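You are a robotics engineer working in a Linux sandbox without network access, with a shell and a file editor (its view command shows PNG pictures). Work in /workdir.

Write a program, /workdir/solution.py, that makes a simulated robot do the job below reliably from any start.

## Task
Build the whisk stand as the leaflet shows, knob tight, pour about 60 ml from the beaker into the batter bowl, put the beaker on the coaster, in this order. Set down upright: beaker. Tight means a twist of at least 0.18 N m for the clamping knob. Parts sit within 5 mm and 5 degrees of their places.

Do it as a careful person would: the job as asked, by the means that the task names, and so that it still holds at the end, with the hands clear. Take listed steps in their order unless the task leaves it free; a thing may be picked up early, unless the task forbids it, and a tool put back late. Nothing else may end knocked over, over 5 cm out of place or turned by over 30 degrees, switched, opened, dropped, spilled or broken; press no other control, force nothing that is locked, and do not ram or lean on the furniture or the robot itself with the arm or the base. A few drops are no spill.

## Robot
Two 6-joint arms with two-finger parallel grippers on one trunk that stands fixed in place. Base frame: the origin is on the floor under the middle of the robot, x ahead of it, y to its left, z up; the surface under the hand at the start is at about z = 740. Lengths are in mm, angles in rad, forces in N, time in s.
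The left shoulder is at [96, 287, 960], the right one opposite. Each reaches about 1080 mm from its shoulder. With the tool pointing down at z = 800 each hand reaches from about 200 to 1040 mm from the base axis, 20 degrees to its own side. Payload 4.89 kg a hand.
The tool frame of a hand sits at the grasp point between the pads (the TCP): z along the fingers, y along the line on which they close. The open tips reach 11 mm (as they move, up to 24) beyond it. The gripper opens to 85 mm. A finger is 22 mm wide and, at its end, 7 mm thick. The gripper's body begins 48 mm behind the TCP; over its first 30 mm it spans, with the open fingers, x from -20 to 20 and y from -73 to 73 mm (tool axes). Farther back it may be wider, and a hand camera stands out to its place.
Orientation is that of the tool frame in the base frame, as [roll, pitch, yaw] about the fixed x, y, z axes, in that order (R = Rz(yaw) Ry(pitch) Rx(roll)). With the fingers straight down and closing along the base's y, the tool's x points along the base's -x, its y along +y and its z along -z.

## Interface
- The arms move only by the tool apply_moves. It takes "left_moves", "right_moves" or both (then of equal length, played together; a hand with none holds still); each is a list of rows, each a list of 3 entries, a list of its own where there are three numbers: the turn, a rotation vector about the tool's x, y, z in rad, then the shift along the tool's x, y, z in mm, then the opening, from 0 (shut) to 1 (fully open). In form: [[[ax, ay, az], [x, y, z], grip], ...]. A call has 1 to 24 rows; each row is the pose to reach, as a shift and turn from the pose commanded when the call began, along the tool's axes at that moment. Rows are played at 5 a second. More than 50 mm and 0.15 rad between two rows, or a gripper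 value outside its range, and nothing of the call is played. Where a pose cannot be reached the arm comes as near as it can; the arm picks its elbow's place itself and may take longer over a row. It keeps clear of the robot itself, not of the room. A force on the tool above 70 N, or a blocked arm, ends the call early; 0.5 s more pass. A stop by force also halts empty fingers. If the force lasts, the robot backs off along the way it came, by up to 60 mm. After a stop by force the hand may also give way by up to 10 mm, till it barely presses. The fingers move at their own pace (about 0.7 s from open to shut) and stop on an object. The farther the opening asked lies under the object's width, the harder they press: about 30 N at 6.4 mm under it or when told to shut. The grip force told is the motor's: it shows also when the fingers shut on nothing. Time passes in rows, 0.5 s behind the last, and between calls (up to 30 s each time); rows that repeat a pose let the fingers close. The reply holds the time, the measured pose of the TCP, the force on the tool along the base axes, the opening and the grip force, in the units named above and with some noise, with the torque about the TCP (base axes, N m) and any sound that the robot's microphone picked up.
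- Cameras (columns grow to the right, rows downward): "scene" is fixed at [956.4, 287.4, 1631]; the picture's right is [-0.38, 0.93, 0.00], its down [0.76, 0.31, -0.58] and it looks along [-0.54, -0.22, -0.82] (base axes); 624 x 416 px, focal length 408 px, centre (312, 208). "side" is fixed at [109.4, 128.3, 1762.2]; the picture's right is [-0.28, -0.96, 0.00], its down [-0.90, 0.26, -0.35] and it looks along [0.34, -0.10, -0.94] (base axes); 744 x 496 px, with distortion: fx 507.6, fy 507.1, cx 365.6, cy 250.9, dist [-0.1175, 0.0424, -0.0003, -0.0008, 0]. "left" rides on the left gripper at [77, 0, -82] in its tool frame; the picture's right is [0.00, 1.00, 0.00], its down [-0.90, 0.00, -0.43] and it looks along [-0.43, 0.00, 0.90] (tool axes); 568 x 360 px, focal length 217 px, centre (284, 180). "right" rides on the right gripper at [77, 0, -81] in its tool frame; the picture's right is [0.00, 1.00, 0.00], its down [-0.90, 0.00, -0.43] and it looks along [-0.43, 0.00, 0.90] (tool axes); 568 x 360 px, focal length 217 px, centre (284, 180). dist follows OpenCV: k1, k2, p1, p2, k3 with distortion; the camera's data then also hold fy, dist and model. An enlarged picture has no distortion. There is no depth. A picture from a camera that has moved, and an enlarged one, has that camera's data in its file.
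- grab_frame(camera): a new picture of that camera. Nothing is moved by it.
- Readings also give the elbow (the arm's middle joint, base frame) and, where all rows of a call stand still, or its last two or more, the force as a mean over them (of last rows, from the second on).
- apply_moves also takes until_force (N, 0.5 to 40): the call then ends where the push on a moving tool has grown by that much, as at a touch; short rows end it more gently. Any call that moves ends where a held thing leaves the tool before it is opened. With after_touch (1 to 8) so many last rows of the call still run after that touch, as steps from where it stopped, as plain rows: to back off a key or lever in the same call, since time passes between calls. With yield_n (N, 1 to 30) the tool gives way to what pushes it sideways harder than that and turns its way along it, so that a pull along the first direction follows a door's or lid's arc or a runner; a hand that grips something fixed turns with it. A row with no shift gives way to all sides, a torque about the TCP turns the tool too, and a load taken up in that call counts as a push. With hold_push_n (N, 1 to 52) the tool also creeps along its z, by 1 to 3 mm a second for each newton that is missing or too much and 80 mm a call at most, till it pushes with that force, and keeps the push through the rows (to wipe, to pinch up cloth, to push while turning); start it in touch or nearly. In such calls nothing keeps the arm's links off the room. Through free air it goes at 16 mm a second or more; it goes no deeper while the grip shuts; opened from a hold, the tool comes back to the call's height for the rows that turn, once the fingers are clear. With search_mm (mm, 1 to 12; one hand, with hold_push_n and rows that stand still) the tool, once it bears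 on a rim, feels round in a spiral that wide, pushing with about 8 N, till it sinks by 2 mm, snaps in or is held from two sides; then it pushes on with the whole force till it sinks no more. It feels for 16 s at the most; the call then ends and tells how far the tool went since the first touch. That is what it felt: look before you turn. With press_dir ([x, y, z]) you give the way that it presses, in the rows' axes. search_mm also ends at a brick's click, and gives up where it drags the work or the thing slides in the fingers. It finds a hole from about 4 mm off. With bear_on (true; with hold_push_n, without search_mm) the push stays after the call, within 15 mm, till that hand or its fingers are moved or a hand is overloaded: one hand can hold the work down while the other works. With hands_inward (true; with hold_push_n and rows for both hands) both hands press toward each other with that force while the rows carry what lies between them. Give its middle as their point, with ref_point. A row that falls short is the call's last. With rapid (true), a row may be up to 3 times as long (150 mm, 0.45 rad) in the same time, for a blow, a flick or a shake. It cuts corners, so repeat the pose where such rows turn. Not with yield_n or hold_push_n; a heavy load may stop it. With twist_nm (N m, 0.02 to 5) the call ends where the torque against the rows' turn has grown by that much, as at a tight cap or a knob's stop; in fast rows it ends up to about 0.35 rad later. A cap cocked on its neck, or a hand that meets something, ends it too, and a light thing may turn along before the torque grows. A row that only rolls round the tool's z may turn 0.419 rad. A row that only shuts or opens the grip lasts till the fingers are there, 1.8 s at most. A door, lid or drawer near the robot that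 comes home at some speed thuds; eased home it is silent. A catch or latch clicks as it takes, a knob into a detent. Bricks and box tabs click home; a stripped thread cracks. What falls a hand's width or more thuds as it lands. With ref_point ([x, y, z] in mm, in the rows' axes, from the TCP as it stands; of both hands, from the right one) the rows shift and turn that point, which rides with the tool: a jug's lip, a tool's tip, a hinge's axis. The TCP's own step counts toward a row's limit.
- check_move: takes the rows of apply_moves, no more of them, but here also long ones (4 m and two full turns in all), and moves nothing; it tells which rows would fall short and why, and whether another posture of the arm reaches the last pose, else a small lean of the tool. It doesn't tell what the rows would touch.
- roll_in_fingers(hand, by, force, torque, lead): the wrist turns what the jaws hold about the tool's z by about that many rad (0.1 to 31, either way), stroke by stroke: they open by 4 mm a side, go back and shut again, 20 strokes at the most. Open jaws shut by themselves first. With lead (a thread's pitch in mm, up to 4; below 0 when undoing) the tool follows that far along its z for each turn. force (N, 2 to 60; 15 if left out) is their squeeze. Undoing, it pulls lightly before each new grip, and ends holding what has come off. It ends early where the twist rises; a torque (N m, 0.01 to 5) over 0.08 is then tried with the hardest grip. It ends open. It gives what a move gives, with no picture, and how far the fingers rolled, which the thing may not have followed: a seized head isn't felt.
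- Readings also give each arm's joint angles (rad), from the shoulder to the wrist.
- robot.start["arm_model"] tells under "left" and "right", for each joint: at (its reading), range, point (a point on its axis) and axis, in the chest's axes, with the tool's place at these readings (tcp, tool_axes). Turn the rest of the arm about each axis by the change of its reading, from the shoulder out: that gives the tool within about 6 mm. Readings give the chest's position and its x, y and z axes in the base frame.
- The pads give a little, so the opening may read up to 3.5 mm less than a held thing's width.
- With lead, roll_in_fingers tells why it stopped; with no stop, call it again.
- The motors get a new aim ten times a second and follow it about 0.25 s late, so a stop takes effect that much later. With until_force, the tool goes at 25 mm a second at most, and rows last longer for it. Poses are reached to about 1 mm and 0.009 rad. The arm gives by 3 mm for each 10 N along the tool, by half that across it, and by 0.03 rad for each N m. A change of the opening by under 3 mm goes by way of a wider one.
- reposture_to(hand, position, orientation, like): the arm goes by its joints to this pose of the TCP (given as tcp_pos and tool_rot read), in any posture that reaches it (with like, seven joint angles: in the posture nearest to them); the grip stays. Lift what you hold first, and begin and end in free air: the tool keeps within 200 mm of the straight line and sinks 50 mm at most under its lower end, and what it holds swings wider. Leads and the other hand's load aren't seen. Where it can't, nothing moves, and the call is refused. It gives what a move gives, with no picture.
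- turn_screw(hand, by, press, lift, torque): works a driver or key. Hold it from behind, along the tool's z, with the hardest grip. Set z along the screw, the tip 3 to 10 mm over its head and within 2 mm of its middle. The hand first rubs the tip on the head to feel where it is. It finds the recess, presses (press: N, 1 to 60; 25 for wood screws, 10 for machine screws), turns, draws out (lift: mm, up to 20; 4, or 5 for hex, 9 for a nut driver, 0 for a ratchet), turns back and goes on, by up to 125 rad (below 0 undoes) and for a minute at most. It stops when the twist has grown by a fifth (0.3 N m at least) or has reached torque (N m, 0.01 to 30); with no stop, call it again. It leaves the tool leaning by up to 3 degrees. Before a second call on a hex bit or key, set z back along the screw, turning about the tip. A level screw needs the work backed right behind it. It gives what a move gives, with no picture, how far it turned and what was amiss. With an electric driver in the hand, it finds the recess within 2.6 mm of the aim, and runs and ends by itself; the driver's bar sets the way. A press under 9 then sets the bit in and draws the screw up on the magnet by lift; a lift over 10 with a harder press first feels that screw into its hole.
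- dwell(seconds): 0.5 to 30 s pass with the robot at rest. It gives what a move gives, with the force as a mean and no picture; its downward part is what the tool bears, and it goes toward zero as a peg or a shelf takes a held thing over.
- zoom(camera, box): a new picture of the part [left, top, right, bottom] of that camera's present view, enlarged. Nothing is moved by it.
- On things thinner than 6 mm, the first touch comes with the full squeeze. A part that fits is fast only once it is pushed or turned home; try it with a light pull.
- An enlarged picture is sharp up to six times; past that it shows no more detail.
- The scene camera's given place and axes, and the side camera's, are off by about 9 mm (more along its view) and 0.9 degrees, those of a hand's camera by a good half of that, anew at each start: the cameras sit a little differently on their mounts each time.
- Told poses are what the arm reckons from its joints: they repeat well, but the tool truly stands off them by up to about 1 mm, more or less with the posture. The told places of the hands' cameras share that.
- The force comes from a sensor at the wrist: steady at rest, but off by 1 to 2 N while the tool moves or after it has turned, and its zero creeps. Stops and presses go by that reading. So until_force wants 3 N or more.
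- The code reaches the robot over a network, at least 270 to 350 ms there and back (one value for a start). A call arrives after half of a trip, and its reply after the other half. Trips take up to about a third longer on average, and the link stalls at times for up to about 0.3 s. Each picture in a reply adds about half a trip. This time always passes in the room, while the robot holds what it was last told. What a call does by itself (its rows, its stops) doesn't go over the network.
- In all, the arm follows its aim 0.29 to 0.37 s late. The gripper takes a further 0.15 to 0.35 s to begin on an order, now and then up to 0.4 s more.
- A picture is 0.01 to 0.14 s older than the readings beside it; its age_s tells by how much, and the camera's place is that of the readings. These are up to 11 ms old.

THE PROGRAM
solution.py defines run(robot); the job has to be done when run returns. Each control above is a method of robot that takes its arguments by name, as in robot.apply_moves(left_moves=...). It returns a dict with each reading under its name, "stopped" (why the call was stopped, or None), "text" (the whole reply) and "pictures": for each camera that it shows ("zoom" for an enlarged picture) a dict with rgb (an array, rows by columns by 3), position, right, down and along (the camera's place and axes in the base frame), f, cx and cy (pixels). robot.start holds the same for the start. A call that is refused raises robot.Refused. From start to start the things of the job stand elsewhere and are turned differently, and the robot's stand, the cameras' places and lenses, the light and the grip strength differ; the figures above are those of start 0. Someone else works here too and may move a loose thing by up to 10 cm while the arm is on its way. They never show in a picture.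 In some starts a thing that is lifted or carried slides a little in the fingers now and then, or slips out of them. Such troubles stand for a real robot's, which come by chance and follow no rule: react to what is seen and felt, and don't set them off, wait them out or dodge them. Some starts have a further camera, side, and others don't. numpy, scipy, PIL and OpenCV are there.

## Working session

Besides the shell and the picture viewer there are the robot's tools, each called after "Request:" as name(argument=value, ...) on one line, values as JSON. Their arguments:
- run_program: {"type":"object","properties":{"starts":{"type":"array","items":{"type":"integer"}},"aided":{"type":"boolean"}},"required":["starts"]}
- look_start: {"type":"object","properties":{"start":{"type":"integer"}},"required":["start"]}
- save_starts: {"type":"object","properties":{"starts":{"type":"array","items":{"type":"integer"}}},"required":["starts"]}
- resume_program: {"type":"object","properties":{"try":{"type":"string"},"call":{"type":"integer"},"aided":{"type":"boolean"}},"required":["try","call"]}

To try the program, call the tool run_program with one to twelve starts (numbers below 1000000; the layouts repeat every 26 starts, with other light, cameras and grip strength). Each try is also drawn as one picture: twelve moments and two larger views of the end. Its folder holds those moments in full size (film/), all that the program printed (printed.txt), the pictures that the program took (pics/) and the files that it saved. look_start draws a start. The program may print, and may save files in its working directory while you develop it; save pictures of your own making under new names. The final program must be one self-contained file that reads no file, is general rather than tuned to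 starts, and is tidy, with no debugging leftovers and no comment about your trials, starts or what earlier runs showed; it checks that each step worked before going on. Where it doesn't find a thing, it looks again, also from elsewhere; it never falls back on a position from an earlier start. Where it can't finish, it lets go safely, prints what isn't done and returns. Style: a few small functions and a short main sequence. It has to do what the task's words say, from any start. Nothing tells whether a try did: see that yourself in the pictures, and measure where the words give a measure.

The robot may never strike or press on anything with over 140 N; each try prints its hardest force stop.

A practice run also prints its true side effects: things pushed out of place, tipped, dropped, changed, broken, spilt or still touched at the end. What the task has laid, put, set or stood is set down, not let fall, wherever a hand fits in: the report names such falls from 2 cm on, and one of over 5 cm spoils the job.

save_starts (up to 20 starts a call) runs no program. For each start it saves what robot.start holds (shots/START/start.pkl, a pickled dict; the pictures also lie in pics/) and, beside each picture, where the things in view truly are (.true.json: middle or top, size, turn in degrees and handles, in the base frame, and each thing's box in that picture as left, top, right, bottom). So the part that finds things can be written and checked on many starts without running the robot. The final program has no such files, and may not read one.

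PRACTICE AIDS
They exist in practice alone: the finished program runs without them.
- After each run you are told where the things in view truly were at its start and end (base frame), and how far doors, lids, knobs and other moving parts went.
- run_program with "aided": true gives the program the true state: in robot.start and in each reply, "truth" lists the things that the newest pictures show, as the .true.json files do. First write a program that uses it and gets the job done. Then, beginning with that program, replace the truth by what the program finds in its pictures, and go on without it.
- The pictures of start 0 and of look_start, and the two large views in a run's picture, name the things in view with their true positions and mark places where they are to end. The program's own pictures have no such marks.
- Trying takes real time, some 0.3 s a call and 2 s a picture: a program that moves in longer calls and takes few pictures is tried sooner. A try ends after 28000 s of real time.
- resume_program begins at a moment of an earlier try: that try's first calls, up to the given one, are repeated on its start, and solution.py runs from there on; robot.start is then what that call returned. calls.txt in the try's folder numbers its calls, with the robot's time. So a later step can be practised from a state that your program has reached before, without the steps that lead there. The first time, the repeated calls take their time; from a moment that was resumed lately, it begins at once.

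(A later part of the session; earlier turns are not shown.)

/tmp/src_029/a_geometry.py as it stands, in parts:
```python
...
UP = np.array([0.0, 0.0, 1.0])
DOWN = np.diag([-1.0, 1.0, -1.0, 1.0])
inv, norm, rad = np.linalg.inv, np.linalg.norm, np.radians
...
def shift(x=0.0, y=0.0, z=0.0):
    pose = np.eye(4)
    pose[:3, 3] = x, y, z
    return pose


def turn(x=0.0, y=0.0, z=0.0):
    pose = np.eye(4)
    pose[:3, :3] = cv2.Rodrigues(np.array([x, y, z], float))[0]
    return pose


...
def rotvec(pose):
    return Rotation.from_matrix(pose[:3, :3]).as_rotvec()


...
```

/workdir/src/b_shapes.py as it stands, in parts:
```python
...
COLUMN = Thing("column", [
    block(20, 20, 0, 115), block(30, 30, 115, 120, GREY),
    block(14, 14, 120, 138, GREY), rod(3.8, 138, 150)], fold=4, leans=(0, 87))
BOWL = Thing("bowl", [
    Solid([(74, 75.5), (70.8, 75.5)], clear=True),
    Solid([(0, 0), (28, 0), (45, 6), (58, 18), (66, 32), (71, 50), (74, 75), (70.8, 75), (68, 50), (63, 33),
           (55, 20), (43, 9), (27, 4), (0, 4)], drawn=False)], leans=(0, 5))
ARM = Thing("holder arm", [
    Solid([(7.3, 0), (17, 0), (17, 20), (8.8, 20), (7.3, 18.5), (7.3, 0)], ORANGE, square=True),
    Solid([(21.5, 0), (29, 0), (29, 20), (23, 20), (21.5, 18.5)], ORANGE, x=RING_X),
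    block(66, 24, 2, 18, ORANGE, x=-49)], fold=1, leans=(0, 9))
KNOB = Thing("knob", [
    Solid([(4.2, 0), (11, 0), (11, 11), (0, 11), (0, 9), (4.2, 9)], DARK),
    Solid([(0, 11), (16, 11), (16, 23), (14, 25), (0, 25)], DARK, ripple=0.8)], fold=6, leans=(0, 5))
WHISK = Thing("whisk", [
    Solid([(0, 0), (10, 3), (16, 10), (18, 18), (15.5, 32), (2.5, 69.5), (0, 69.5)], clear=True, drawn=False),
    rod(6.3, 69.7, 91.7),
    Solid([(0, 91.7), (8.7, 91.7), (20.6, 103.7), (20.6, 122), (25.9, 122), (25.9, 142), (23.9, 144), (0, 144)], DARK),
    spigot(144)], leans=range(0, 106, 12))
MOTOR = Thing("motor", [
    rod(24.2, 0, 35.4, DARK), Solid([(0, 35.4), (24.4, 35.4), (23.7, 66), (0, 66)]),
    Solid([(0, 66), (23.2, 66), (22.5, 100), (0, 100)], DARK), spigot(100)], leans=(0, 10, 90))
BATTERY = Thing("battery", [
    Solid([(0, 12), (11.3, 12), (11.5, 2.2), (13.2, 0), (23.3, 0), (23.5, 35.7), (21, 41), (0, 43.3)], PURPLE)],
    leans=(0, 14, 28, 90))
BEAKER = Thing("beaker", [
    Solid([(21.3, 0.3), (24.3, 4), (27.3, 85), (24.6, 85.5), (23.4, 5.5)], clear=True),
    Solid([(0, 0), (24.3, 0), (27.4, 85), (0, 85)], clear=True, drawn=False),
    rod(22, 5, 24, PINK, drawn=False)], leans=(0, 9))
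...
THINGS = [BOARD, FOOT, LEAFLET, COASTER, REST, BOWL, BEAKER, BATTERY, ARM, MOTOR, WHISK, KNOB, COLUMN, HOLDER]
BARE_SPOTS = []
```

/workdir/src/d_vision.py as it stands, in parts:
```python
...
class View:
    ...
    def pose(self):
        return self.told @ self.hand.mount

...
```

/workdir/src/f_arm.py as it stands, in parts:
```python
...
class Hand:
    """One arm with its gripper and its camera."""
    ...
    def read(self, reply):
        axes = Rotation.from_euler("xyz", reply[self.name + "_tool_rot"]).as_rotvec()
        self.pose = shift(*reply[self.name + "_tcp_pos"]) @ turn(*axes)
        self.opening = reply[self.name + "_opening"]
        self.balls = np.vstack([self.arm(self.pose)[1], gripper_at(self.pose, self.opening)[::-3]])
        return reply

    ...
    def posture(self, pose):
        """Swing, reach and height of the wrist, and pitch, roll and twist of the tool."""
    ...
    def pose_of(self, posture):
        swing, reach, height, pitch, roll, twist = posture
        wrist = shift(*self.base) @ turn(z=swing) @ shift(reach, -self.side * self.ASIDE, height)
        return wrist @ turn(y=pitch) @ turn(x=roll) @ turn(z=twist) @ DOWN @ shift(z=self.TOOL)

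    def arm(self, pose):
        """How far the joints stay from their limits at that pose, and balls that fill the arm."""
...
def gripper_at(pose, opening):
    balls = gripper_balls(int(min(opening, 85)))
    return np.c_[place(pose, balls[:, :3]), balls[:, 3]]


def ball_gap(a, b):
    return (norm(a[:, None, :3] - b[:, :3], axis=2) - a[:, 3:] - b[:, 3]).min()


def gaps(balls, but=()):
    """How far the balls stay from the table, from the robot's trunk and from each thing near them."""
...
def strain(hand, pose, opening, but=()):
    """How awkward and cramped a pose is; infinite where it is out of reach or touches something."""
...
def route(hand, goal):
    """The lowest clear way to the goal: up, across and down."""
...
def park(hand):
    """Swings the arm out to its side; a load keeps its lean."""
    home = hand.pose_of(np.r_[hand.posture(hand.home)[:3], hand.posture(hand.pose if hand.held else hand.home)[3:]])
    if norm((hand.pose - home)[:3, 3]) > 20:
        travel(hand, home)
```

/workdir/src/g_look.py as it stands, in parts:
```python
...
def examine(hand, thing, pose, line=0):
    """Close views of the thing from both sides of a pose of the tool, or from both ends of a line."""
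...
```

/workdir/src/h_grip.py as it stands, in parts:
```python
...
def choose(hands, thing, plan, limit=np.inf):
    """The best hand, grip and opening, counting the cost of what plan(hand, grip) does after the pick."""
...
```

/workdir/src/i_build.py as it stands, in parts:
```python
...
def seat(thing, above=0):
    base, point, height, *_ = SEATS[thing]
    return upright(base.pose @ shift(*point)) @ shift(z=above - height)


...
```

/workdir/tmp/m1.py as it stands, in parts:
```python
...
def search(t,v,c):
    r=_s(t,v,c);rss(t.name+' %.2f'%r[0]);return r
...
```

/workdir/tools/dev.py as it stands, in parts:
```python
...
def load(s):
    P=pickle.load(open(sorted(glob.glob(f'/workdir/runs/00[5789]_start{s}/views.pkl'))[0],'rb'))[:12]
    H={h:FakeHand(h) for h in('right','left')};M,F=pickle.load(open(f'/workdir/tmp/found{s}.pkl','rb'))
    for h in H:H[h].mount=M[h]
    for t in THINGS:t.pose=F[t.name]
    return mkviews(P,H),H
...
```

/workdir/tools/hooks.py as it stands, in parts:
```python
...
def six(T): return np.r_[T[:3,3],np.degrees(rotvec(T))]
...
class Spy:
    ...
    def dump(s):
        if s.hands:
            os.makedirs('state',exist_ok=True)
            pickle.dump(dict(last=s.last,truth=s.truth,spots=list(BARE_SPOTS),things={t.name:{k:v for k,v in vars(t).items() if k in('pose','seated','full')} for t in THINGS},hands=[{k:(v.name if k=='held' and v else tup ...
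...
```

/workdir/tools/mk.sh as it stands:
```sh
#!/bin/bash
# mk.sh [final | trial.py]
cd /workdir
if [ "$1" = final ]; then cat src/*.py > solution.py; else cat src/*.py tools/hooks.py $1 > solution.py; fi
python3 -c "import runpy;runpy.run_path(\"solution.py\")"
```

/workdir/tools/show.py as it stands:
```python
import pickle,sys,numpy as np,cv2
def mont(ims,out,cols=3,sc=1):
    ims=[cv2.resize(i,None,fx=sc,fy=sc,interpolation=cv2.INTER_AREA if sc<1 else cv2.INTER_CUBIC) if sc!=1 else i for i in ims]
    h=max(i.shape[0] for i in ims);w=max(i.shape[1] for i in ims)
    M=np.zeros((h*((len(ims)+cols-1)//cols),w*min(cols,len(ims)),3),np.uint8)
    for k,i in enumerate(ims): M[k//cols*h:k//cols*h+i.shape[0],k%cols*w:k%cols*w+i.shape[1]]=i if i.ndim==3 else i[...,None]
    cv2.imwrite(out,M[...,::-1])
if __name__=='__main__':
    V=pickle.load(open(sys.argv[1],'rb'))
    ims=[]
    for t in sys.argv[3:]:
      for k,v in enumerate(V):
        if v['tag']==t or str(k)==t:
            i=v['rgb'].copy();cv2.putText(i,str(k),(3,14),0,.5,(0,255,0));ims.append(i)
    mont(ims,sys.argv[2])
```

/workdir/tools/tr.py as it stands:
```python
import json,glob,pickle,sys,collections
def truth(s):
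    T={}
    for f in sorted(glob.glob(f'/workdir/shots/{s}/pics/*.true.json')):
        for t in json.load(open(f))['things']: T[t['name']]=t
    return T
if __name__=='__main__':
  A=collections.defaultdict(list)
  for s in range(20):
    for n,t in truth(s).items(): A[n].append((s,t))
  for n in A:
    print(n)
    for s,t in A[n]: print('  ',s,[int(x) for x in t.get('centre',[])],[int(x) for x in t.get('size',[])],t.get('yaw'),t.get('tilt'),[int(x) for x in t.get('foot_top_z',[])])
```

View /workdir/runs/035_start150/film.png

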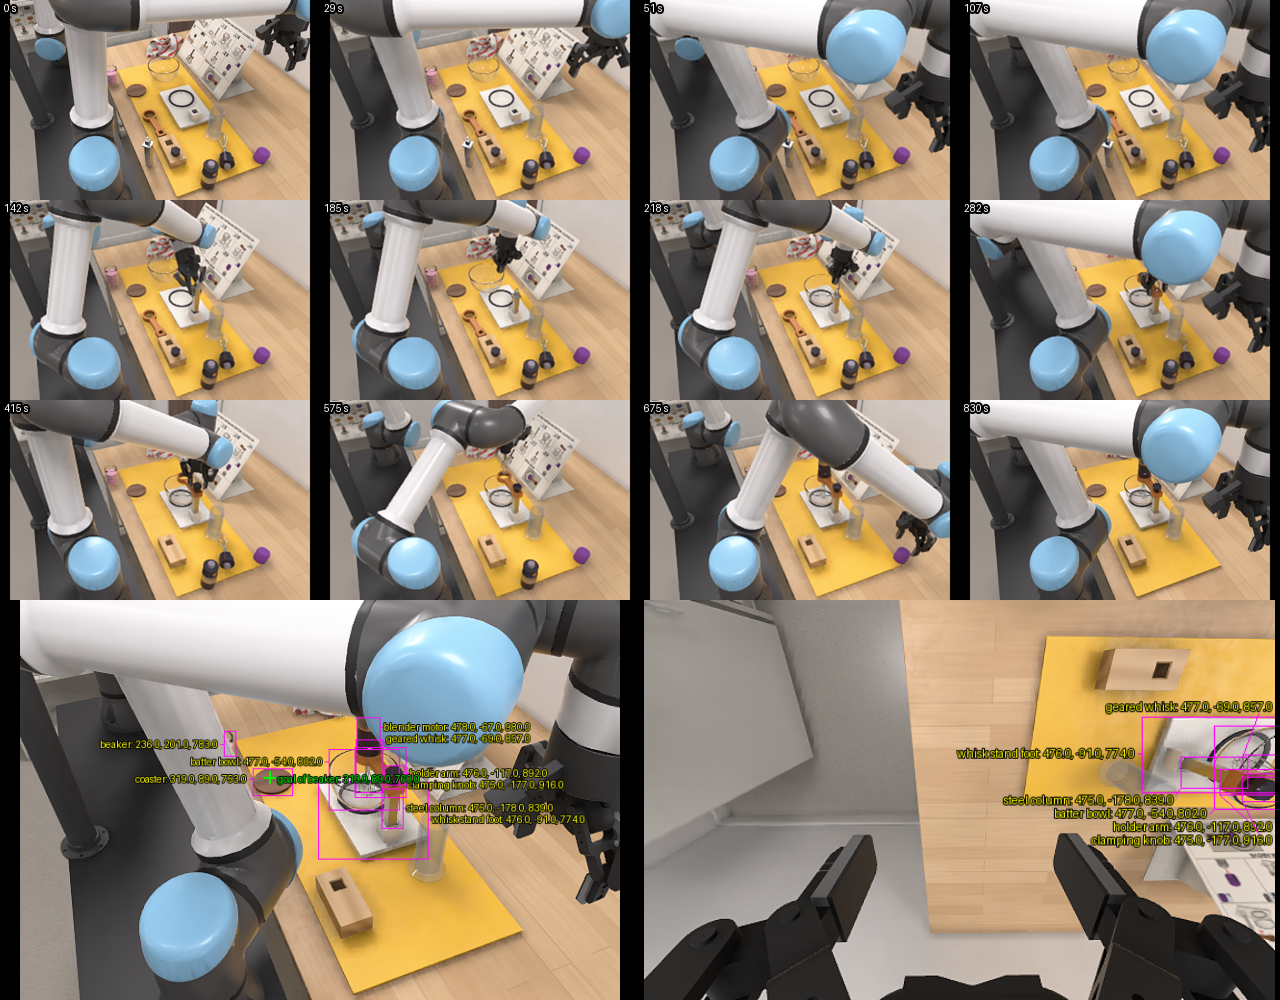

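```bash
cd /workdir && cat tmp/e2.py; cat tools/hooks.py; cat tmp/s1.py
```

```text
def trial(robot):
    now=robot.start;robot.start=pickle.load(open('/workdir/shots/116/start.pkl','rb'));pickle.dump(robot.start,open('start.pkl','wb'))
    hands=[Hand(robot,n) for n in('right','left')];hands[0].other,hands[1].other=hands[::-1]
    M,F=pickle.load(open('/workdir/tmp/found116.pkl','rb'))
    for t in THINGS:t.pose=F[t.name]
    for t in (COLUMN,BOWL,ARM,KNOB): t.pose=seat(t);t.seated=True
    WHISK.pose=None;robot.n=143
    for h in hands: h.read(now);h.mount=M[h.name]
    back_off(hands)
    for s in STEPS[5:7]: print(s[0],attempt(hands,*s[1:]))


# ================= development hooks
import pickle, time, os, traceback, glob
np.set_printoptions(precision=2, suppress=True, linewidth=200)
cv2.setNumThreads(1)
def six(T): return np.r_[T[:3,3],np.degrees(rotvec(T))]
NAMES={'board':'yellow backdrop board','leaflet':'whisk stand leaflet','column rest':'column rest','whisk holder':'whisk holder','coaster':'coaster','foot':'whisk stand foot','column':'steel column','bowl':'batter bowl','holder arm':'holder arm','knob':'clamping knob','whisk':'geared whisk','motor':'blender motor','battery':'battery pack','beaker':'beaker'}
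class Spy:
    def __init__(s,robot): s.r=robot;s.n=0;s.start=robot.start;s.Refused=robot.Refused;s.truth={};s.clock=robot.start.get('clock',0);s.hands=None;s.last={}
    def __getattr__(s,name):
        def call(**k):
            s.dump()
            r=getattr(s.r,name)(**k);s.n+=1
            if 'clock' in r: s.clock=r['clock'];s.last={a:b for a,b in r.items() if a not in('pictures','truth')}
            T=r.get('truth')
            if T:
                for t in (T['things'] if isinstance(T,dict) and 'things' in T else T): s.truth[t['name']]=t
            if name not in('zoom','grab_frame'):
                h=k.get('hand') or ('left' if 'left_moves' in k else 'right')
                o={a:(np.round(b,2).tolist() if not isinstance(b,(str,bool)) else b) for a,b in k.items() if not a.endswith('moves')}
                txt=' | '.join(l for l in r['text'].splitlines() if not l.startswith(('left_','right_','clock','chest','left joints','right joints','left joint','right joint')) and l.strip())
                m=k.get(h+'_moves')
                log(f"#{s.n} {s.clock:.0f}s {name[:5]} {h[0]} n={len(m) if m else ''} g={m[-1][2]*85 if m else -1:.0f} {o or ''} p={r.get(h+'_tcp_pos')} F={r.get(h+'_wrist_force')} M={r.get(h+'_moment')} op={r.get(h+'_opening')} {txt[:500]}")
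            return r
        return call
    def dump(s):
        if s.hands:
            os.makedirs('state',exist_ok=True)
            pickle.dump(dict(last=s.last,truth=s.truth,spots=list(BARE_SPOTS),things={t.name:{k:v for k,v in vars(t).items() if k in('pose','seated','full')} for t in THINGS},hands=[{k:(v.name if k=='held' and v else tuple(v) if isinstance(v,tuple) else v) for k,v in vars(h).items() if k not in('robot','other','wide')} for h in s.hands]),open(f'state/{s.n}.pkl','wb'))
LOG=[]
def log(*a):
    if not LOG: LOG.append(open('log.txt','w'))
    print(*a,file=LOG[0],flush=True)
def err(t):
    g=SPY.truth.get(NAMES[t.name])
    return f"err {t.centre-g['centre']} tilt {np.degrees(angle(t.pose[:3,2],UP)):.1f}/{g['tilt']} yaw {np.degrees(np.arctan2(t.pose[1,0],t.pose[0,0])):.1f}/{g['yaw']}" if g and t.pose is not None else ''
_look=Hand.look
def look(s,points=None):
    v=_look(s,points);os.makedirs('views',exist_ok=True)
    pickle.dump(dict(v.picture,cam=s.name,tool=s.pose,opening=s.opening),open(f'views/{SPY.n}.pkl','wb'));v.n=SPY.n
    return v
Hand.look=look
_vi=View.__init__
def vi(s,picture,hand): _vi(s,picture,hand);s.picture=picture;s.n=0
View.__init__=vi
_fit=best_fit;_like=likeness;QUIET=[0];SHOT=[0]
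def best_fit(thing,views,slack,frame,*more):
    p=_fit(thing,views,slack,frame,*more);pose=thing.pose
    if not QUIET[0] and len(views)<6:
        f=shift(*place(pose,thing.middle)) if frame is None else frame
        old,thing.pose=thing.pose,p
        log(f'   fit {thing.name} v{[v.n for v in views]} like {_like(thing,p,views[-1:]):.2f} moved',six(inv(f)@p@inv(pose)@f),'at',p[:3,3],err(thing));thing.pose=old
        v=views[-1];im=np.clip(v.rgb,0,255).astype(np.uint8)
        for u,w in np.rint(v.project(thing.edges(p,v.pose[:3,3])[0])[0]).astype(int):
            if 0<=u<im.shape[1]-1 and 0<=w<im.shape[0]-1 and v.free[w,u]: im[w:w+2,u:u+2]=(0,255,0)
        cv2.putText(im,str(v.n),(3,14),0,.5,(255,0,0));cv2.imwrite(f'views/{v.n}.jpg',im[...,::-1])
    return p
def wrap(name,quiet=False,show=None):
    if name not in globals(): return
    f=globals()[name]
    def g(*a,**k):
        t=time.process_time();QUIET[0]+=quiet
        try: r=f(*a,**k)
        except Trouble as e: log('!!',name,e);raise
        finally: QUIET[0]-=quiet
        log(f'>> {name}',[x.name for x in a if hasattr(x,'name')],f'cpu {time.process_time()-t:.1f}',show(r,a) if show else '')
        return r
    globals()[name]=g
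def shw(ts,views=None): return ''.join(f"\n      {t.name} {None if t.pose is None else six(t.pose)} {'%.2f'%_like(t,t.pose,views) if views and t.pose is not None else ''} {err(t)}" for t in ts)
wrap('find',True,lambda r,a:shw(a[0],a[1]))
wrap('survey',False,lambda r,a:str([six(h.mount) for h in a[0]]))
wrap('choose',False,lambda r,a:r and f'{r[0].name} grip {six(r[1].pose)} w {r[1].width} open {r[2]} posture {r[0].posture(a[1].pose@r[1].pose)}')
for _n in ('fetch','mount','pour','tighten','insert','put_aside','press_home','flatten_coaster','back_off','tell_way_up','check_bowl'): wrap(_n)
wrap('level',False,lambda r,a:f'v{a[0].n} {r:.1f}');wrap('lower',False,lambda r,a:f'{r:.1f}');wrap('check_seat',False,lambda r,a:f'miss {(a[1].pose-seat(a[1]))[:3,3]}')
wrap('check_hold',False,lambda r,a:f'{a[0].held.name} hold {six(a[0].hold)} {err(a[0].held)}')
def restore(robot,folder,n):
    S=pickle.load(open(f'/workdir/runs/{folder}/state/{n}.pkl','rb'));now=robot.start
    robot.start=pickle.load(open(f'/workdir/runs/{folder}/start.pkl','rb'));pickle.dump(robot.start,open('start.pkl','wb'))
    hands=[Hand(robot,h['name']) for h in S['hands']];hands[0].other,hands[1].other=hands[::-1]
    BARE_SPOTS[:]=S.get('spots',[])
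    for t in THINGS: vars(t).update(S['things'][t.name])
    for h,d in zip(hands,S['hands']):
        vars(h).update(d);h.held={t.name:t for t in THINGS}.get(h.held)
        if d.get('pinch'): h.pinch=Grip(*d['pinch'])
    for h in hands: h.read(S['last'])
    robot.n=n;robot.hands=hands;robot.last=S['last']
    return hands
STEPS=[(n,functools.partial(mount,*a.args) if hasattr(a,'args') else globals()[a.__name__],t) for n,a,t in STEPS]
def go_on(robot,folder,n,first,last=None):
    hands=restore(robot,folder,n);k=[first in s[0] for s in STEPS].index(True)
    for s in STEPS[k:]:
        if not attempt(hands,*s[1:]): print('failed',s[0]);break
        if last and last in s[0]: break
    else: withdraw(hands)
    return hands
_hi=Hand.__init__
def hi(s,robot,name):
    _hi(s,robot,name);robot.hands=(robot.hands or [])+[s]
Hand.__init__=hi
_run=run
def run(robot):
    global SPY
    SPY=Spy(robot)
    if 'arm_model' in robot.start and robot.start.get('clock',1)==0: pickle.dump(dict(robot.start),open('start.pkl','wb'))
    try: globals().get('trial',_run)(SPY)
    except Exception: log(traceback.format_exc());print(traceback.format_exc()[-150:])
    SPY.dump();log('end',SPY.clock,'cpu',time.process_time())
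exec(open('/workdir/tools/dev.py').read())
run=sys.argv[1];s=run.split('start')[1]
P=pics(run)[:12];H={h:FakeHand(h) for h in('right','left')};V=mkviews(P,H)
def tour(*a): return V
survey(list(H.values()))
for t in THINGS: print(t.name,None if t.pose is None else (t.centre.round(),round(np.degrees(angle(t.pose[:3,2],UP))),round(likeness(t,t.pose,V),2),round(tint(t,t.pose,V),2)))
pickle.dump(({h:H[h].mount for h in H},{t.name:t.pose for t in THINGS}),open(f'/workdir/tmp/found{s}.pkl','wb'))
pickle.dump(list(BARE_SPOTS),open(f'/workdir/tmp/spots{s}.pkl','wb'))
```

```bash
cd /workdir
time python3 tmp/s1.py 035_start150
```

```text
board (array([436., -88., 744.]), 0, np.float64(0.74), 1)
foot (array([476., -92., 774.]), 0, np.float64(0.7), 1)
leaflet (array([705.,  99., 876.]), 60, np.float64(0.79), 1)
coaster (array([318.,  89., 752.]), 3, np.float64(0.77), 1)
column rest (array([ 323., -296.,  766.]), 0, np.float64(0.73), 1)
bowl (array([473., 136., 786.]), 0, np.float64(0.79), 1)
beaker (array([236., 201., 784.]), 1, np.float64(0.52), 1)
battery (array([ 604., -437.,  767.]), 14, np.float64(0.76), np.float64(0.82))
holder arm (array([ 317., -141.,  759.]), 0, np.float64(0.65), np.float64(1.0))
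motor (array([ 383., -451.,  805.]), 0, np.float64(0.77), np.float64(0.73))
whisk (array([ 496., -369.,  771.]), 87, np.float64(0.53), np.float64(0.83))
knob (array([ 322., -329.,  797.]), 0, np.float64(0.65), np.float64(0.91))
column (array([ 233., -306.,  815.]), 0, np.float64(0.61), np.float64(1.0))
whisk holder (array([ 511., -276.,  814.]), 0, np.float64(0.35), 1)
real	1m2.676s
user	1m0.605s
sys	0m0.481s
```

Request:
save_starts(starts=[150])

```text
shots/150: start.pkl, pics/000_scene.true.json, pics/000_right.true.json, pics/000_left.true.json, pics/000_side.true.json
```

```bash
cd /workdir && cat > tmp/e3.py <<'E'
def setup(robot,s,n):
    now=robot.start;robot.start=pickle.load(open(f'/workdir/shots/{s}/start.pkl','rb'));pickle.dump(robot.start,open('start.pkl','wb'))
    hands=[Hand(robot,n) for n in('right','left')];hands[0].other,hands[1].other=hands[::-1]
    M,F=pickle.load(open(f'/workdir/tmp/found{s}.pkl','rb'));BARE_SPOTS[:]=pickle.load(open(f'/workdir/tmp/spots{s}.pkl','rb'))
    for t in THINGS:t.pose=F[t.name]
    for t in (COLUMN,BOWL,ARM,KNOB,WHISK,MOTOR,BATTERY): t.pose=seat(t);t.seated=True
    robot.n=n
    for h in hands: h.read(now);h.mount=M[h.name]
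    return hands
def trial(robot):
    hands=setup(robot,150,217)
    for h in hands: print(h.name,six(h.pose),h.posture(h.pose))
    planner=functools.partial(plan_pour,{})
    hand,grip,opening=choose(hands,BEAKER,planner)
    aim=BEAKER.pose@grip.pose
    print(hand.name,six(aim),hand.posture(aim),hand.arm(aim)[0],strain(hand,aim,60,[BEAKER]))
    global travel
    _t=travel
    def travel(hand,goal):
        poses=route(hand,goal);print('goal',six(goal),hand.posture(goal),len(poses))
        ways=[inv(hand.pose)@p for p in poses[::-1][::2][::-1][-24:]]
        rows=[[rotvec(w).tolist(),w[:3,3].tolist(),1] for w in ways]
        print(robot.r.check_move(**{hand.name+'_moves':rows})['text'][:1500])
        try:_t(hand,goal)
        finally: print('now',six(hand.pose),hand.posture(hand.pose),robot.last['text'])
    try: examine(hand,BEAKER,aim)
    except Trouble as e: print(e)
    for c in('scene','side'):
        try: robot.r.grab_frame(camera=c)
        except Exception as e: print(e)
E
tools/mk.sh tmp/e3.py
```

```text
(no output)
```

Request:
resume_program(try="035_start150", call=217)

```text
start 150: the program ran to its end; ended at 744 s after 4 calls; force stops 0; side effects: none; picture: runs/037_start150/film.png
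truly, at the start (base frame, mm): whisk stand foot middle [476.0, -92.0, 774.0], turned -91.0 degrees; steel column middle [233.0, -307.0, 815.0], turned 132.0 degrees; batter bowl middle [473.0, 136.0, 786.0], turned 99.0 degrees; holder arm middle [317.0, -141.0, 758.0], turned -87.0 degrees; geared whisk middle [495.0, -369.0, 772.0], turned 164.0 degrees; clamping knob middle [322.0, -329.0, 797.0], turned -91.0 degrees; blender motor middle [383.0, -452.0, 804.0], turned 3.0 degrees; battery pack middle [603.0, -437.0, 767.0], turned 112.0 degrees; beaker middle [236.0, 201.0, 783.0], turned 145.0 degrees; coaster middle [319.0, 90.0, 752.0], turned -7.0 degrees; whisk holder middle [508.0, -275.0, 813.0], turned -91.0 degrees; whisk stand leaflet middle [726.0, 100.0, 873.0], turned -89.0 degrees
truly, at the end (base frame, mm): whisk stand foot middle [476.0, -91.0, 774.0], turned -91.0 degrees; steel column middle [475.0, -178.0, 839.0], turned 179.0 degrees; batter bowl middle [477.0, -54.0, 802.0], turned -172.0 degrees; holder arm middle [476.0, -117.0, 892.0], turned -92.0 degrees; geared whisk middle [477.0, -69.0, 857.0], turned -133.0 degrees; clamping knob middle [475.0, -177.0, 916.0], turned -67.0 degrees; blender motor middle [478.0, -67.0, 980.0], turned 62.0 degrees; battery pack middle [478.0, -66.0, 1045.0], turned -111.0 degrees; beaker middle [236.0, 201.0, 783.0], turned 145.0 degrees; coaster middle [319.0, 89.0, 753.0], turned -7.0 degrees; tea towel middle [585.0, 397.0, 761.0], its own corners [[703.0, 417.0, 741.0], [576.0, 471.0, 741.0], [518.0, 330.0, 741.0], [544.0, 287.0, 740.0]], 22% lying open
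right [ 406.   -599.7  1150.8     0.05  179.71   -0.5 ] [ -0.83 364.51 432.89  -0.01  -0.     0.83]
left [ 407.    599.8  1149.      0.32 -179.88    0.5 ] [  0.83 368.43 431.1    0.01  -0.    -0.83]
left [236.19 201.12 804.03 138.29  53.64 -66.08] [  0.13 300.91  -3.49   0.79  -0.45  -2.73] 0.25088397944046514 1.6457735927173929
goal [205.46 281.14 889.22 138.29  53.64 -66.08] [  0.44 252.18  81.69   0.87  -0.22  -2.95] 23
left hand would fall short: row 9, 10, 11, 12 (row 9: the arm would meet the robot's body; short by 11.0 mm and 0.07 rad; no clear posture reaches the last pose from here; it does with the tool turned by [0.122, 0.105, -0.209] rad about the base axes)
now [255.5  329.   962.1  133.36  92.59 -59.03] [  0.52 276.45 185.97   0.69  -0.17  -2.51] clock: 742.6
left_tcp_pos: [255.5, 329.0, 962.1]
left_tool_rot: [-2.803, 0.635, 1.326]
left_wrist_force: [2.0, -1.8, 0.8]
left_moment: [0.23, 0.18, -0.24]
left_opening: 85.3
left_gripper_force: 0.0
left_joint angles: [-0.52, -0.403, 0.0, 2.342, 1.25, 1.396, -2.512]
left_elbow: [-80.9, 330.9, 1351.0]
left hand out of reach, approached as far as the arm can: row 17 (row 17: the arm would meet the robot's body; short by 10.0 mm and 0.07 rad)
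right_tcp_pos: [406.0, -599.7, 1150.8]
right_tool_rot: [-3.136, 0.005, 3.141]
right_wrist_force: [-0.2, 7.1, -0.4]
right_moment: [-0.98, -0.06, -0.12]
right_opening: 85.3
right_gripper_force: 0.0
right_joint angles: [-0.831, -0.302, 0.0, 1.806, 1.51, 1.571, -0.829]
right_elbow: [-20.0, -322.2, 1366.0]
left joints allow a turn about the tool's z of: [0.524, 0.0]
chest position: [-0.2, 0.0, 959.9]
chest axes: [[1.0, 0.0, 0.0], [0.0, 1.0, 0.0], [0.0, 0.0, 1.0]]
the left arm fell short (None)
```

```bash
cd /workdir && ls runs/037_start150/pics; cat > tmp/q1.py <<'E'
exec(open('/workdir/tools/dev.py').read())
class R: start=pickle.load(open('/workdir/shots/150/start.pkl','rb'))
hands=[Hand(R,n) for n in('right','left')];hands[0].other,hands[1].other=hands[::-1]
h=hands[1];print(h.base)
for P in ([0.52,276.45,185.97,0.69,-0.17,-2.51],[0.44,252.18,81.69,0.87,-0.22,-2.95],[0.13,300.91,-3.49,0.79,-0.45,-2.73]):
    pose=h.pose_of(P);slack,arm=h.arm(pose);g=gripper_at(pose,85)
    D=norm(arm[:,None,:3]-g[:,:3],axis=2)-arm[:,3:]-g[:,3]
    print(slack,pose[:3,3]);print(np.c_[arm,D.min(1),D.argmin(1)-len(g),D[:,-14:].min(1)].round());print(g[-3:].round(),gaps(np.vstack([arm,g])))
E
python3 tmp/q1.py; python3 -c "
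import cv2,glob,numpy as np
a=[cv2.imread(f) for f in sorted(glob.glob('runs/037_start150/pics/*.png'))+sorted(glob.glob('runs/037_start150/pics/*.jpg'))]
print([x.shape for x in a])
cv2.imwrite('tmp/a.png',np.hstack([cv2.resize(x,(744,496)) for x in a[-2:]]))"
```

```text
259_scene.json
259_scene.png
260_side.json
260_side.png
[ 59.8 420.  959.9]
0.4579733668283019 [254.88 330.11 961.92]
[[ 128.  300.  960.   60.   29.  -84.   64.]
 [  92.  280. 1058.   60.   91.  -38.   96.]
 [  56.  259. 1155.   60.  172.  -38.  174.]
 [  20.  238. 1253.   60.  261.   -3.  261.]
 [ -16.  218. 1351.   60.  353.   -3.  353.]
 [ -81.  331. 1351.   48.  389.  -18.  391.]
 [ -18.  368. 1323.   48.  321.  -18.  326.]
 [  46.  404. 1294.   48.  258.  -18.  261.]
 [ 109.  440. 1266.   48.  193.   -6.  193.]
 [ 173.  477. 1238.   48.  127.   -5.  127.]
 [ 236.  513. 1210.   48.   71.   -4.   71.]
 [ 289.  397. 1219.   64.    9.   -5.    9.]
 [ 366.  441. 1146.   64. -104.   -5. -104.]
 [ 224.  535. 1210.   64.   74.   -4.   74.]
 [ 268.  458. 1210.   52.   25.   -5.   25.]]
[[ 293.  343. 1064.   27.]
 [ 316.  438.  989.   30.]
 [ 319.  426. 1017.   16.]] [159.9   88.22]
0.04999999999999982 [204.21 281.51 889.3 ]
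[[ 119.  295.  960.   60.   21.  -82.   29.]
 [  93.  283. 1062.   60.   84.   -3.   84.]
 [  68.  271. 1165.   60.  167.   -3.  167.]
 [  42.  259. 1267.   60.  263.   -3.  263.]
 [  16.  247. 1370.   60.  363.   -3.  363.]
 [ -39.  366. 1370.   48.  404.   -3.  404.]
 [  15.  391. 1319.   48.  336.   -3.  336.]
 [  69.  417. 1269.   48.  267.   -5.  267.]
 [ 124.  442. 1219.   48.  196.   -5.  196.]
 [ 178.  468. 1168.   48.  129.   -5.  129.]
 [ 233.  494. 1118.   48.   69.   -4.   69.]
 [ 278.  375. 1129.   64.    9.   -5.    9.]
 [ 345.  406. 1042.   64. -104.   -5. -104.]
 [ 222.  516. 1118.   64.   73.   -4.   73.]
 [ 259.  437. 1118.   52.   25.   -5.   25.]]
[[243. 315. 986.  27.]
 [298. 366. 889.  30.]
 [297. 364. 919.  16.]] [118.8   65.78]
0.24994188093318703 [235.7  201.7  803.04]
[[  78.  283.  960.   60.  116.  -38.  117.]
 [  93.  285. 1065.   60.  163.   -3.  163.]
 [ 108.  287. 1170.   60.  234.   -3.  234.]
 [ 123.  289. 1275.   60.  305.   -4.  305.]
 [ 138.  291. 1381.   60.  379.   -4.  379.]
 [ 121.  421. 1381.   48.  404.   -4.  404.]
 [ 154.  425. 1310.   48.  329.   -4.  329.]
 [ 188.  430. 1239.   48.  255.   -4.  255.]
 [ 222.  434. 1169.   48.  183.   -4.  183.]
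 [ 256.  439. 1098.   48.  117.   -4.  117.]
 [ 289.  443. 1027.   48.   64.   -4.   64.]
 [ 295.  316. 1038.   64.    9.   -5.    9.]
 [ 376.  326.  956.   64. -104.   -5. -104.]
 [ 286.  468. 1027.   64.   67.   -4.   67.]
 [ 297.  380. 1027.   52.   22.   -4.   22.]]
[[274. 235. 900.  27.]
 [330. 286. 803.  30.]
 [328. 284. 833.  16.]] [33.27 33.83]
[(416, 624, 3), (496, 744, 3)]
```

View /workdir/tmp/a.png

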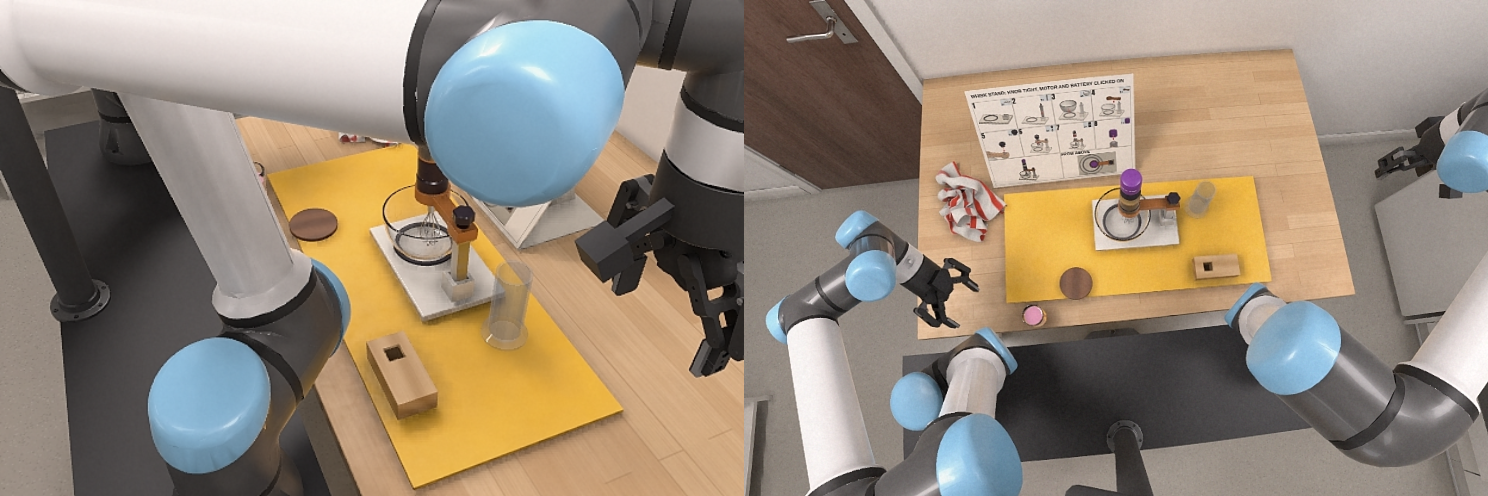

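```bash
cd /workdir && cat > tmp/e4.py <<'E'
def trial(robot):
    hands=[Hand(robot,n) for n in('right','left')];hands[0].other,hands[1].other=hands[::-1]
    for h in hands[::-1]: park(h)
    rng=np.random.default_rng(0);out=[]
    for k in range(700):
        h=hands[k%2]
        while True:
            near=k%7<5
            p=(rng.uniform(170,330),h.side*rng.uniform(-100,600),rng.uniform(760,1150)) if near else (rng.uniform(170,900),rng.uniform(-600,600),rng.uniform(760,1200))
            pose=shift(*p)@turn(z=rng.uniform(0,6.3))@turn(y=rng.uniform(0,1.3 if near else 1.8))@turn(z=rng.uniform(0,6.3))@DOWN
            slack,arm=h.arm(pose)
            if slack>0 and arm[:,2].min()>800: break
        a,b=h.posture(h.pose),h.posture(pose);g=rng.choice([0.3,0.6,1.0])
        poses=[h.pose_of(a+(b-a)*(1-(1-j/24)**1.5)) for j in range(1,25)]
        ways=[inv(h.pose)@p for p in poses]
        rows=[[rotvec(w).tolist(),w[:3,3].tolist(),float(g)] for w in ways]
        try: t=robot.r.check_move(**{h.name+'_moves':rows})['text']
        except robot.Refused as e: t='refused '+str(e)
        out.append((h.name,poses,g,t))
    pickle.dump(out,open('probe.pkl','wb'))
E
tools/mk.sh tmp/e4.py
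```

```text
(no output)
```

Request:
run_program(starts=[150], aided=true)

```text
start 150: the program ran to its end; ended at 263 s after 702 calls; force stops 0; side effects: none; picture: runs/038_start150/film.png
truly, at the start (base frame, mm): whisk stand foot middle [476.0, -92.0, 774.0], turned -91.0 degrees; steel column middle [233.0, -307.0, 815.0], turned 132.0 degrees; batter bowl middle [473.0, 136.0, 786.0], turned 99.0 degrees; holder arm middle [317.0, -141.0, 758.0], turned -87.0 degrees; geared whisk middle [495.0, -369.0, 772.0], turned 164.0 degrees; clamping knob middle [322.0, -329.0, 797.0], turned -91.0 degrees; blender motor middle [383.0, -452.0, 804.0], turned 3.0 degrees; battery pack middle [603.0, -437.0, 767.0], turned 112.0 degrees; beaker middle [236.0, 201.0, 783.0], turned 145.0 degrees; coaster middle [319.0, 90.0, 752.0], turned -7.0 degrees; whisk holder middle [508.0, -275.0, 813.0], turned -91.0 degrees; whisk stand leaflet middle [726.0, 100.0, 873.0], turned -89.0 degrees
truly, at the end (base frame, mm): whisk stand foot middle [476.0, -92.0, 775.0], turned -91.0 degrees; steel column middle [233.0, -307.0, 815.0], turned 132.0 degrees; batter bowl middle [473.0, 135.0, 787.0], turned 99.0 degrees; holder arm middle [317.0, -141.0, 758.0], turned -87.0 degrees; geared whisk middle [495.0, -369.0, 771.0], turned 171.0 degrees; clamping knob middle [322.0, -329.0, 797.0], turned -91.0 degrees; blender motor middle [383.0, -452.0, 804.0], turned 3.0 degrees; battery pack middle [604.0, -437.0, 767.0], turned 112.0 degrees; beaker middle [236.0, 201.0, 783.0], turned 145.0 degrees; coaster middle [318.0, 89.0, 753.0], turned -7.0 degrees
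```

```bash
cd /workdir && cat > tmp/q2.py <<'E'
exec(open('/workdir/tools/dev.py').read())
import re
class R: start=pickle.load(open('/workdir/shots/150/start.pkl','rb'))
hands=[Hand(R,n) for n in('right','left')];hands[0].other,hands[1].other=hands[::-1]
H={h.name:h for h in hands}
out=pickle.load(open('runs/038_start150/probe.pkl','rb'))
C=collections.Counter();ok=[];bad=[]
def feats(h,pose,g):
    slack,arm=h.arm(pose);G=gripper_at(pose,85)
    B=np.vstack([G,arm[10:]])
    base=np.array([[*h.base,60],[*h.base-UP*80,70],[*h.base-UP*150,75]])
    (x,y,z,r)=B.T
    return np.r_[slack,ball_gap(arm[:1],G[:-14]),ball_gap(arm[:1],G[-14:]),ball_gap(arm[1:5],G[:-14]),ball_gap(arm[1:5],G[-14:]),ball_gap(arm[5:10],G),ball_gap(arm[:5],arm[11:13]),ball_gap(base,B),(np.maximum(x-160,z-810)-r).min(),(np.hypot(x,y)-70-r).min(),(np.hypot(*arm[:,:2].T)-70-arm[:,3]).min(),ball_gap(np.vstack([arm,G]),h.other.parked),g]
for n,poses,g,t in out:
    m=re.search(r'\(row (\d+): ([^;)]*)(; short by ([\d.]+))?',t)
    C[m.group(2) if m else t[:50]]+=1
    if t.startswith('refused'):continue
    k=int(m.group(1))-1 if m else 24
    ok+=[feats(H[n],p,g) for p in poses[max(k-8,0):k]]
    if m: bad.append((feats(H[n],poses[k],g),m.group(2)[-12:],m.group(4),H[n].posture(poses[k])))
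print(C);ok=np.array(ok)
np.set_printoptions(precision=1,suppress=True,linewidth=220)
print('slack sh-f sh-b up-f up-b fore up-wr base bench pole armpole other g')
print(np.percentile(ok,[0,0.3,1,3],axis=0))
pickle.dump((ok,bad),open('tmp/probe_f.pkl','wb'))
bad.sort(key=lambda b:-b[0][1:-1].min())
for f,w,s,p in bad[:45]: print('%.2f'%f[0],f[1:-1].round().astype(int),f[-1],w,s,p)
E
python3 tmp/q2.py
```

```text
Counter({'every row is in reach': 592, "the arm would meet the robot's body": 59, 'joint 6 at its end (1 is at the shoulder': 38, 'the arm would meet the other arm': 10, 'joint 3 at its end (1 is at the shoulder': 1})
slack sh-f sh-b up-f up-b fore up-wr base bench pole armpole other g
[[   0.    22.5    9.6    8.8   46.6  -15.1    9.    26.9  -18.  -114.5 -114.5   -8.5    0.3]
 [   0.    30.8   27.3   36.6   58.9    6.    19.4   34.6   -0.9  -67.   -71.7   14.2    0.3]
 [   0.1   38.1   42.1   66.1   71.7   26.7   36.2   45.9   14.6  -43.8  -50.5   45.6    0.3]
 [   0.1   54.7   61.5   92.7   93.7   44.8   54.8   64.6   36.1   -0.5  -24.6   88.7    0.3]]
0.40 [337 343 329 330 126 233 354 229 144 144 250] 0.3 the shoulder None [ -0.6 436.1 334.5   0.1  -0.2  -2.6]
0.38 [261 219 278 242 120 120 165 145 117 117 309] 1.0 the shoulder None [  0.6 315.3 204.6  -0.1  -0.4   2.6]
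0.66 [296 297 292 282 123 223 258 124 145 117 236] 1.0 the shoulder None [  0.7 492.6  94.6   0.7  -0.4   2.3]
0.24 [530 572 287 266 115 258 537 505 704 173 481] 1.0 the shoulder None [ -0.3 796.6 105.5   1.    0.2  -2.8]
0.96 [186 238 139 168 113 249 217 225 542 284 495] 0.3 the shoulder None [ -1.2 427.6 250.1   1.    0.1  -1.9]
0.19 [197 179 243 204 122 132 176 112 160 160 363] 0.3 the shoulder None [  0.4 300.7 217.    0.1   0.1   2.8]
0.47 [338 323 341 311 111 180 250 116 134 134 265] 0.6 the shoulder None [  0.7 448.5 130.    0.    0.1   2.5]
0.46 [270 286 273 258 110 233 243 152 279 137 350] 0.6 the shoulder None [ -0.4 503.2  59.4   1.    0.5  -2.5]
0.60 [393 406 353 343 121 253 363 206 272 106 280] 1.0 the shoulder None [  0.6 611.9  77.6   0.7  -0.4   2.4]
0.62 [136 180 139 163 121 222 184 219 461 106 339] 0.3 the shoulder None [  0.9 332.4 301.1   0.6   0.1   2.4]
0.74 [498 518 363 358 106 254 483 305 151 112 156] 0.6 the shoulder None [  0.9 607.3 398.6   0.3  -0.4   2.3]
0.32 [411 376 389 291 105 185 254 150 167 115 297] 0.6 the shoulder None [  0.6 469.9  86.2  -0.2  -0.6   2.7]
0.06 [119 129 105 115 117 218 195 217 130 156 323] 0.3 the shoulder None [ -0.1 326.5 217.2   1.1  -0.6   2.9]
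0.28 [779 734 468 365 102 256 614 481 586 157 408] 0.6 the shoulder None [  0.2 784.9 295.5  -0.6   1.1   2.6]
0.67 [460 445 435 317  95 226 323 166 101 101 143] 1.0 the shoulder None [  0.8 490.3 242.7  -0.5   0.2   2.3]
0.36 [326 310 309 306  95 172 238 167 291 155 380] 1.0 robot's body 4.0 [  0.2 444.3  32.8   0.4  -1.    2.1]
0.21 [120 116 179 137 116 132  95 174 148 148 374] 1.0 robot's body 4.0 [  0.3 189.4 262.4   0.2  -0.5   2.8]
0.29 [221 223 255 228 100  93 133 231 261 105 367] 1.0 robot's body 3.0 [  0.4 214.9 266.9  -0.5   0.9   2.6]
0.58 [374 356 360 337 124 224 326 165  93  93 187] 1.0 the shoulder None [  0.8 487.4 209.2   0.2  -0.5   2.4]
0.19 [400 451 204 222  92 262 407 269 355 148 356] 1.0 the shoulder None [ -0.3 671.7 233.1   1.2   0.   -2.8]
0.52 [440 422 414 335 117 225 324 166 146  92 218] 0.6 the shoulder None [ -0.7 536.9 101.3  -0.    0.3  -2.5]
0.19 [338 341 316 322  90 189 266 281 320 151 401] 0.6 robot's body 9.0 [  0.  397.7 253.7  -0.    1.2  -1.5]
0.75 [118 168  90 127 121 221 190 151 529 312 536] 0.3 the shoulder None [  1.5 390.6 148.3   1.2  -0.2   1.6]
0.61 [405 386 353 329  88 253 368 237 168 151 246] 0.3 the shoulder None [ -0.7 517.4 273.5   0.5   0.7  -2.3]
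0.23 [403 422 116 142  86 270 442 319 373 157 406] 0.6 the shoulder None [ -0.2 657.4 166.2   1.8  -0.5   2.8]
0.54 [167 184 188 177  84 208 140 199 159 159 330] 0.3 the shoulder None [  0.5 339.8 232.9   0.8  -0.6   2.5]
0.30 [183 132 214 158  83 102 105 207 207 134 434] 0.3 robot's body 3.0 [  0.2 186.7 220.9   0.2   1.   -2.3]
0.79 [360 391 310 315 121 254 360 115 160  78 136] 1.0 the shoulder None [ -0.9 611.1 179.5   0.7   0.2  -2.2]
0.51 [ 77 109  96 102 125 166 159 163 450  88 297] 0.6 robot's body 3.0 [ -1.3 247.3 234.5   0.6   0.4  -1.8]
0.59 [638 638 440 382 128 254 565 280 305  76 221] 1.0 the shoulder None [  0.8 749.6 233.3  -0.   -0.    2.4]
0.69 [427 430 383 383 128 253 438 291  76  76 134] 1.0 the shoulder None [  0.9 500.9 397.8  -0.    0.1   2.3]
0.16 [164 126 223 175 119  75 110 110 153 153 386] 0.3 the shoulder None [  0.3 220.3 214.3  -0.1   0.    2.8]
0.50 [218 248 196 219  75 252 211 255 219 166 326] 0.6 the shoulder None [ -0.5 428.  270.7   1.    0.5  -2.5]
0.23 [115  72 162 124 120  81 111 135 330  98 345] 0.6 robot's body 2.0 [  0.6 252.3 105.1   0.6  -0.6   2.4]
0.13 [239 188 277 208 104  71 107  79 173 151 392] 0.6 the shoulder None [  0.3 317.5  65.3   0.1  -0.1   2.9]
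0.58 [343 342 344 299 107 176 242  87  59  59 191] 0.6 the shoulder None [  0.9 443.8 130.7  -0.1  -0.    2.3]
0.57 [373 360 364 287 107 175 239 147  51  51 185] 0.3 the shoulder None [  0.9 429.4 170.7  -0.3  -0.4   2.4]
0.45 [446 344 381 233  50 190 237  77 192 127 206] 0.3 the shoulder None [ -0.5 455.4   2.1  -0.5  -0.9  -2.4]
0.86 [387 388 369 362 125 230 342 115  43  43 101] 0.6 the shoulder None [ -1.  528.  165.5   0.2   0.4  -2.1]
0.20 [214 159 240 198 100  64  97 217 303  42 303] 0.3 the shoulder None [  0.7 211.2 220.5  -0.3  -0.7   2.7]
0.68 [261 245 261 240 109 199 217 279  42  42 242] 0.6 the shoulder None [  0.9 270.5 359.9   0.   -0.6   2.3]
0.03 [ 40  53 103 105 118 134  77 205 167  46 352] 1.0 robot's body 4.0 [  0.6  68.9 309.6  -0.2   0.3   2.6]
0.28 [340 254 309 232  62 225 243 256  40  40 175] 0.6 robot's body 15.0 [  0.9 393.8 249.8   0.7  -1.1  -1.1]
0.37 [174 148 210 171 125 144 114  38 160 160 352] 0.6 robot's body 7.0 [ -0.5 350.4  81.5   0.7   0.4  -2.6]
0.77 [582 582 451 373 122 254 509 152 201  36  98] 1.0 the shoulder None [  0.9 710.5 166.7   0.    0.1   2.2]
```

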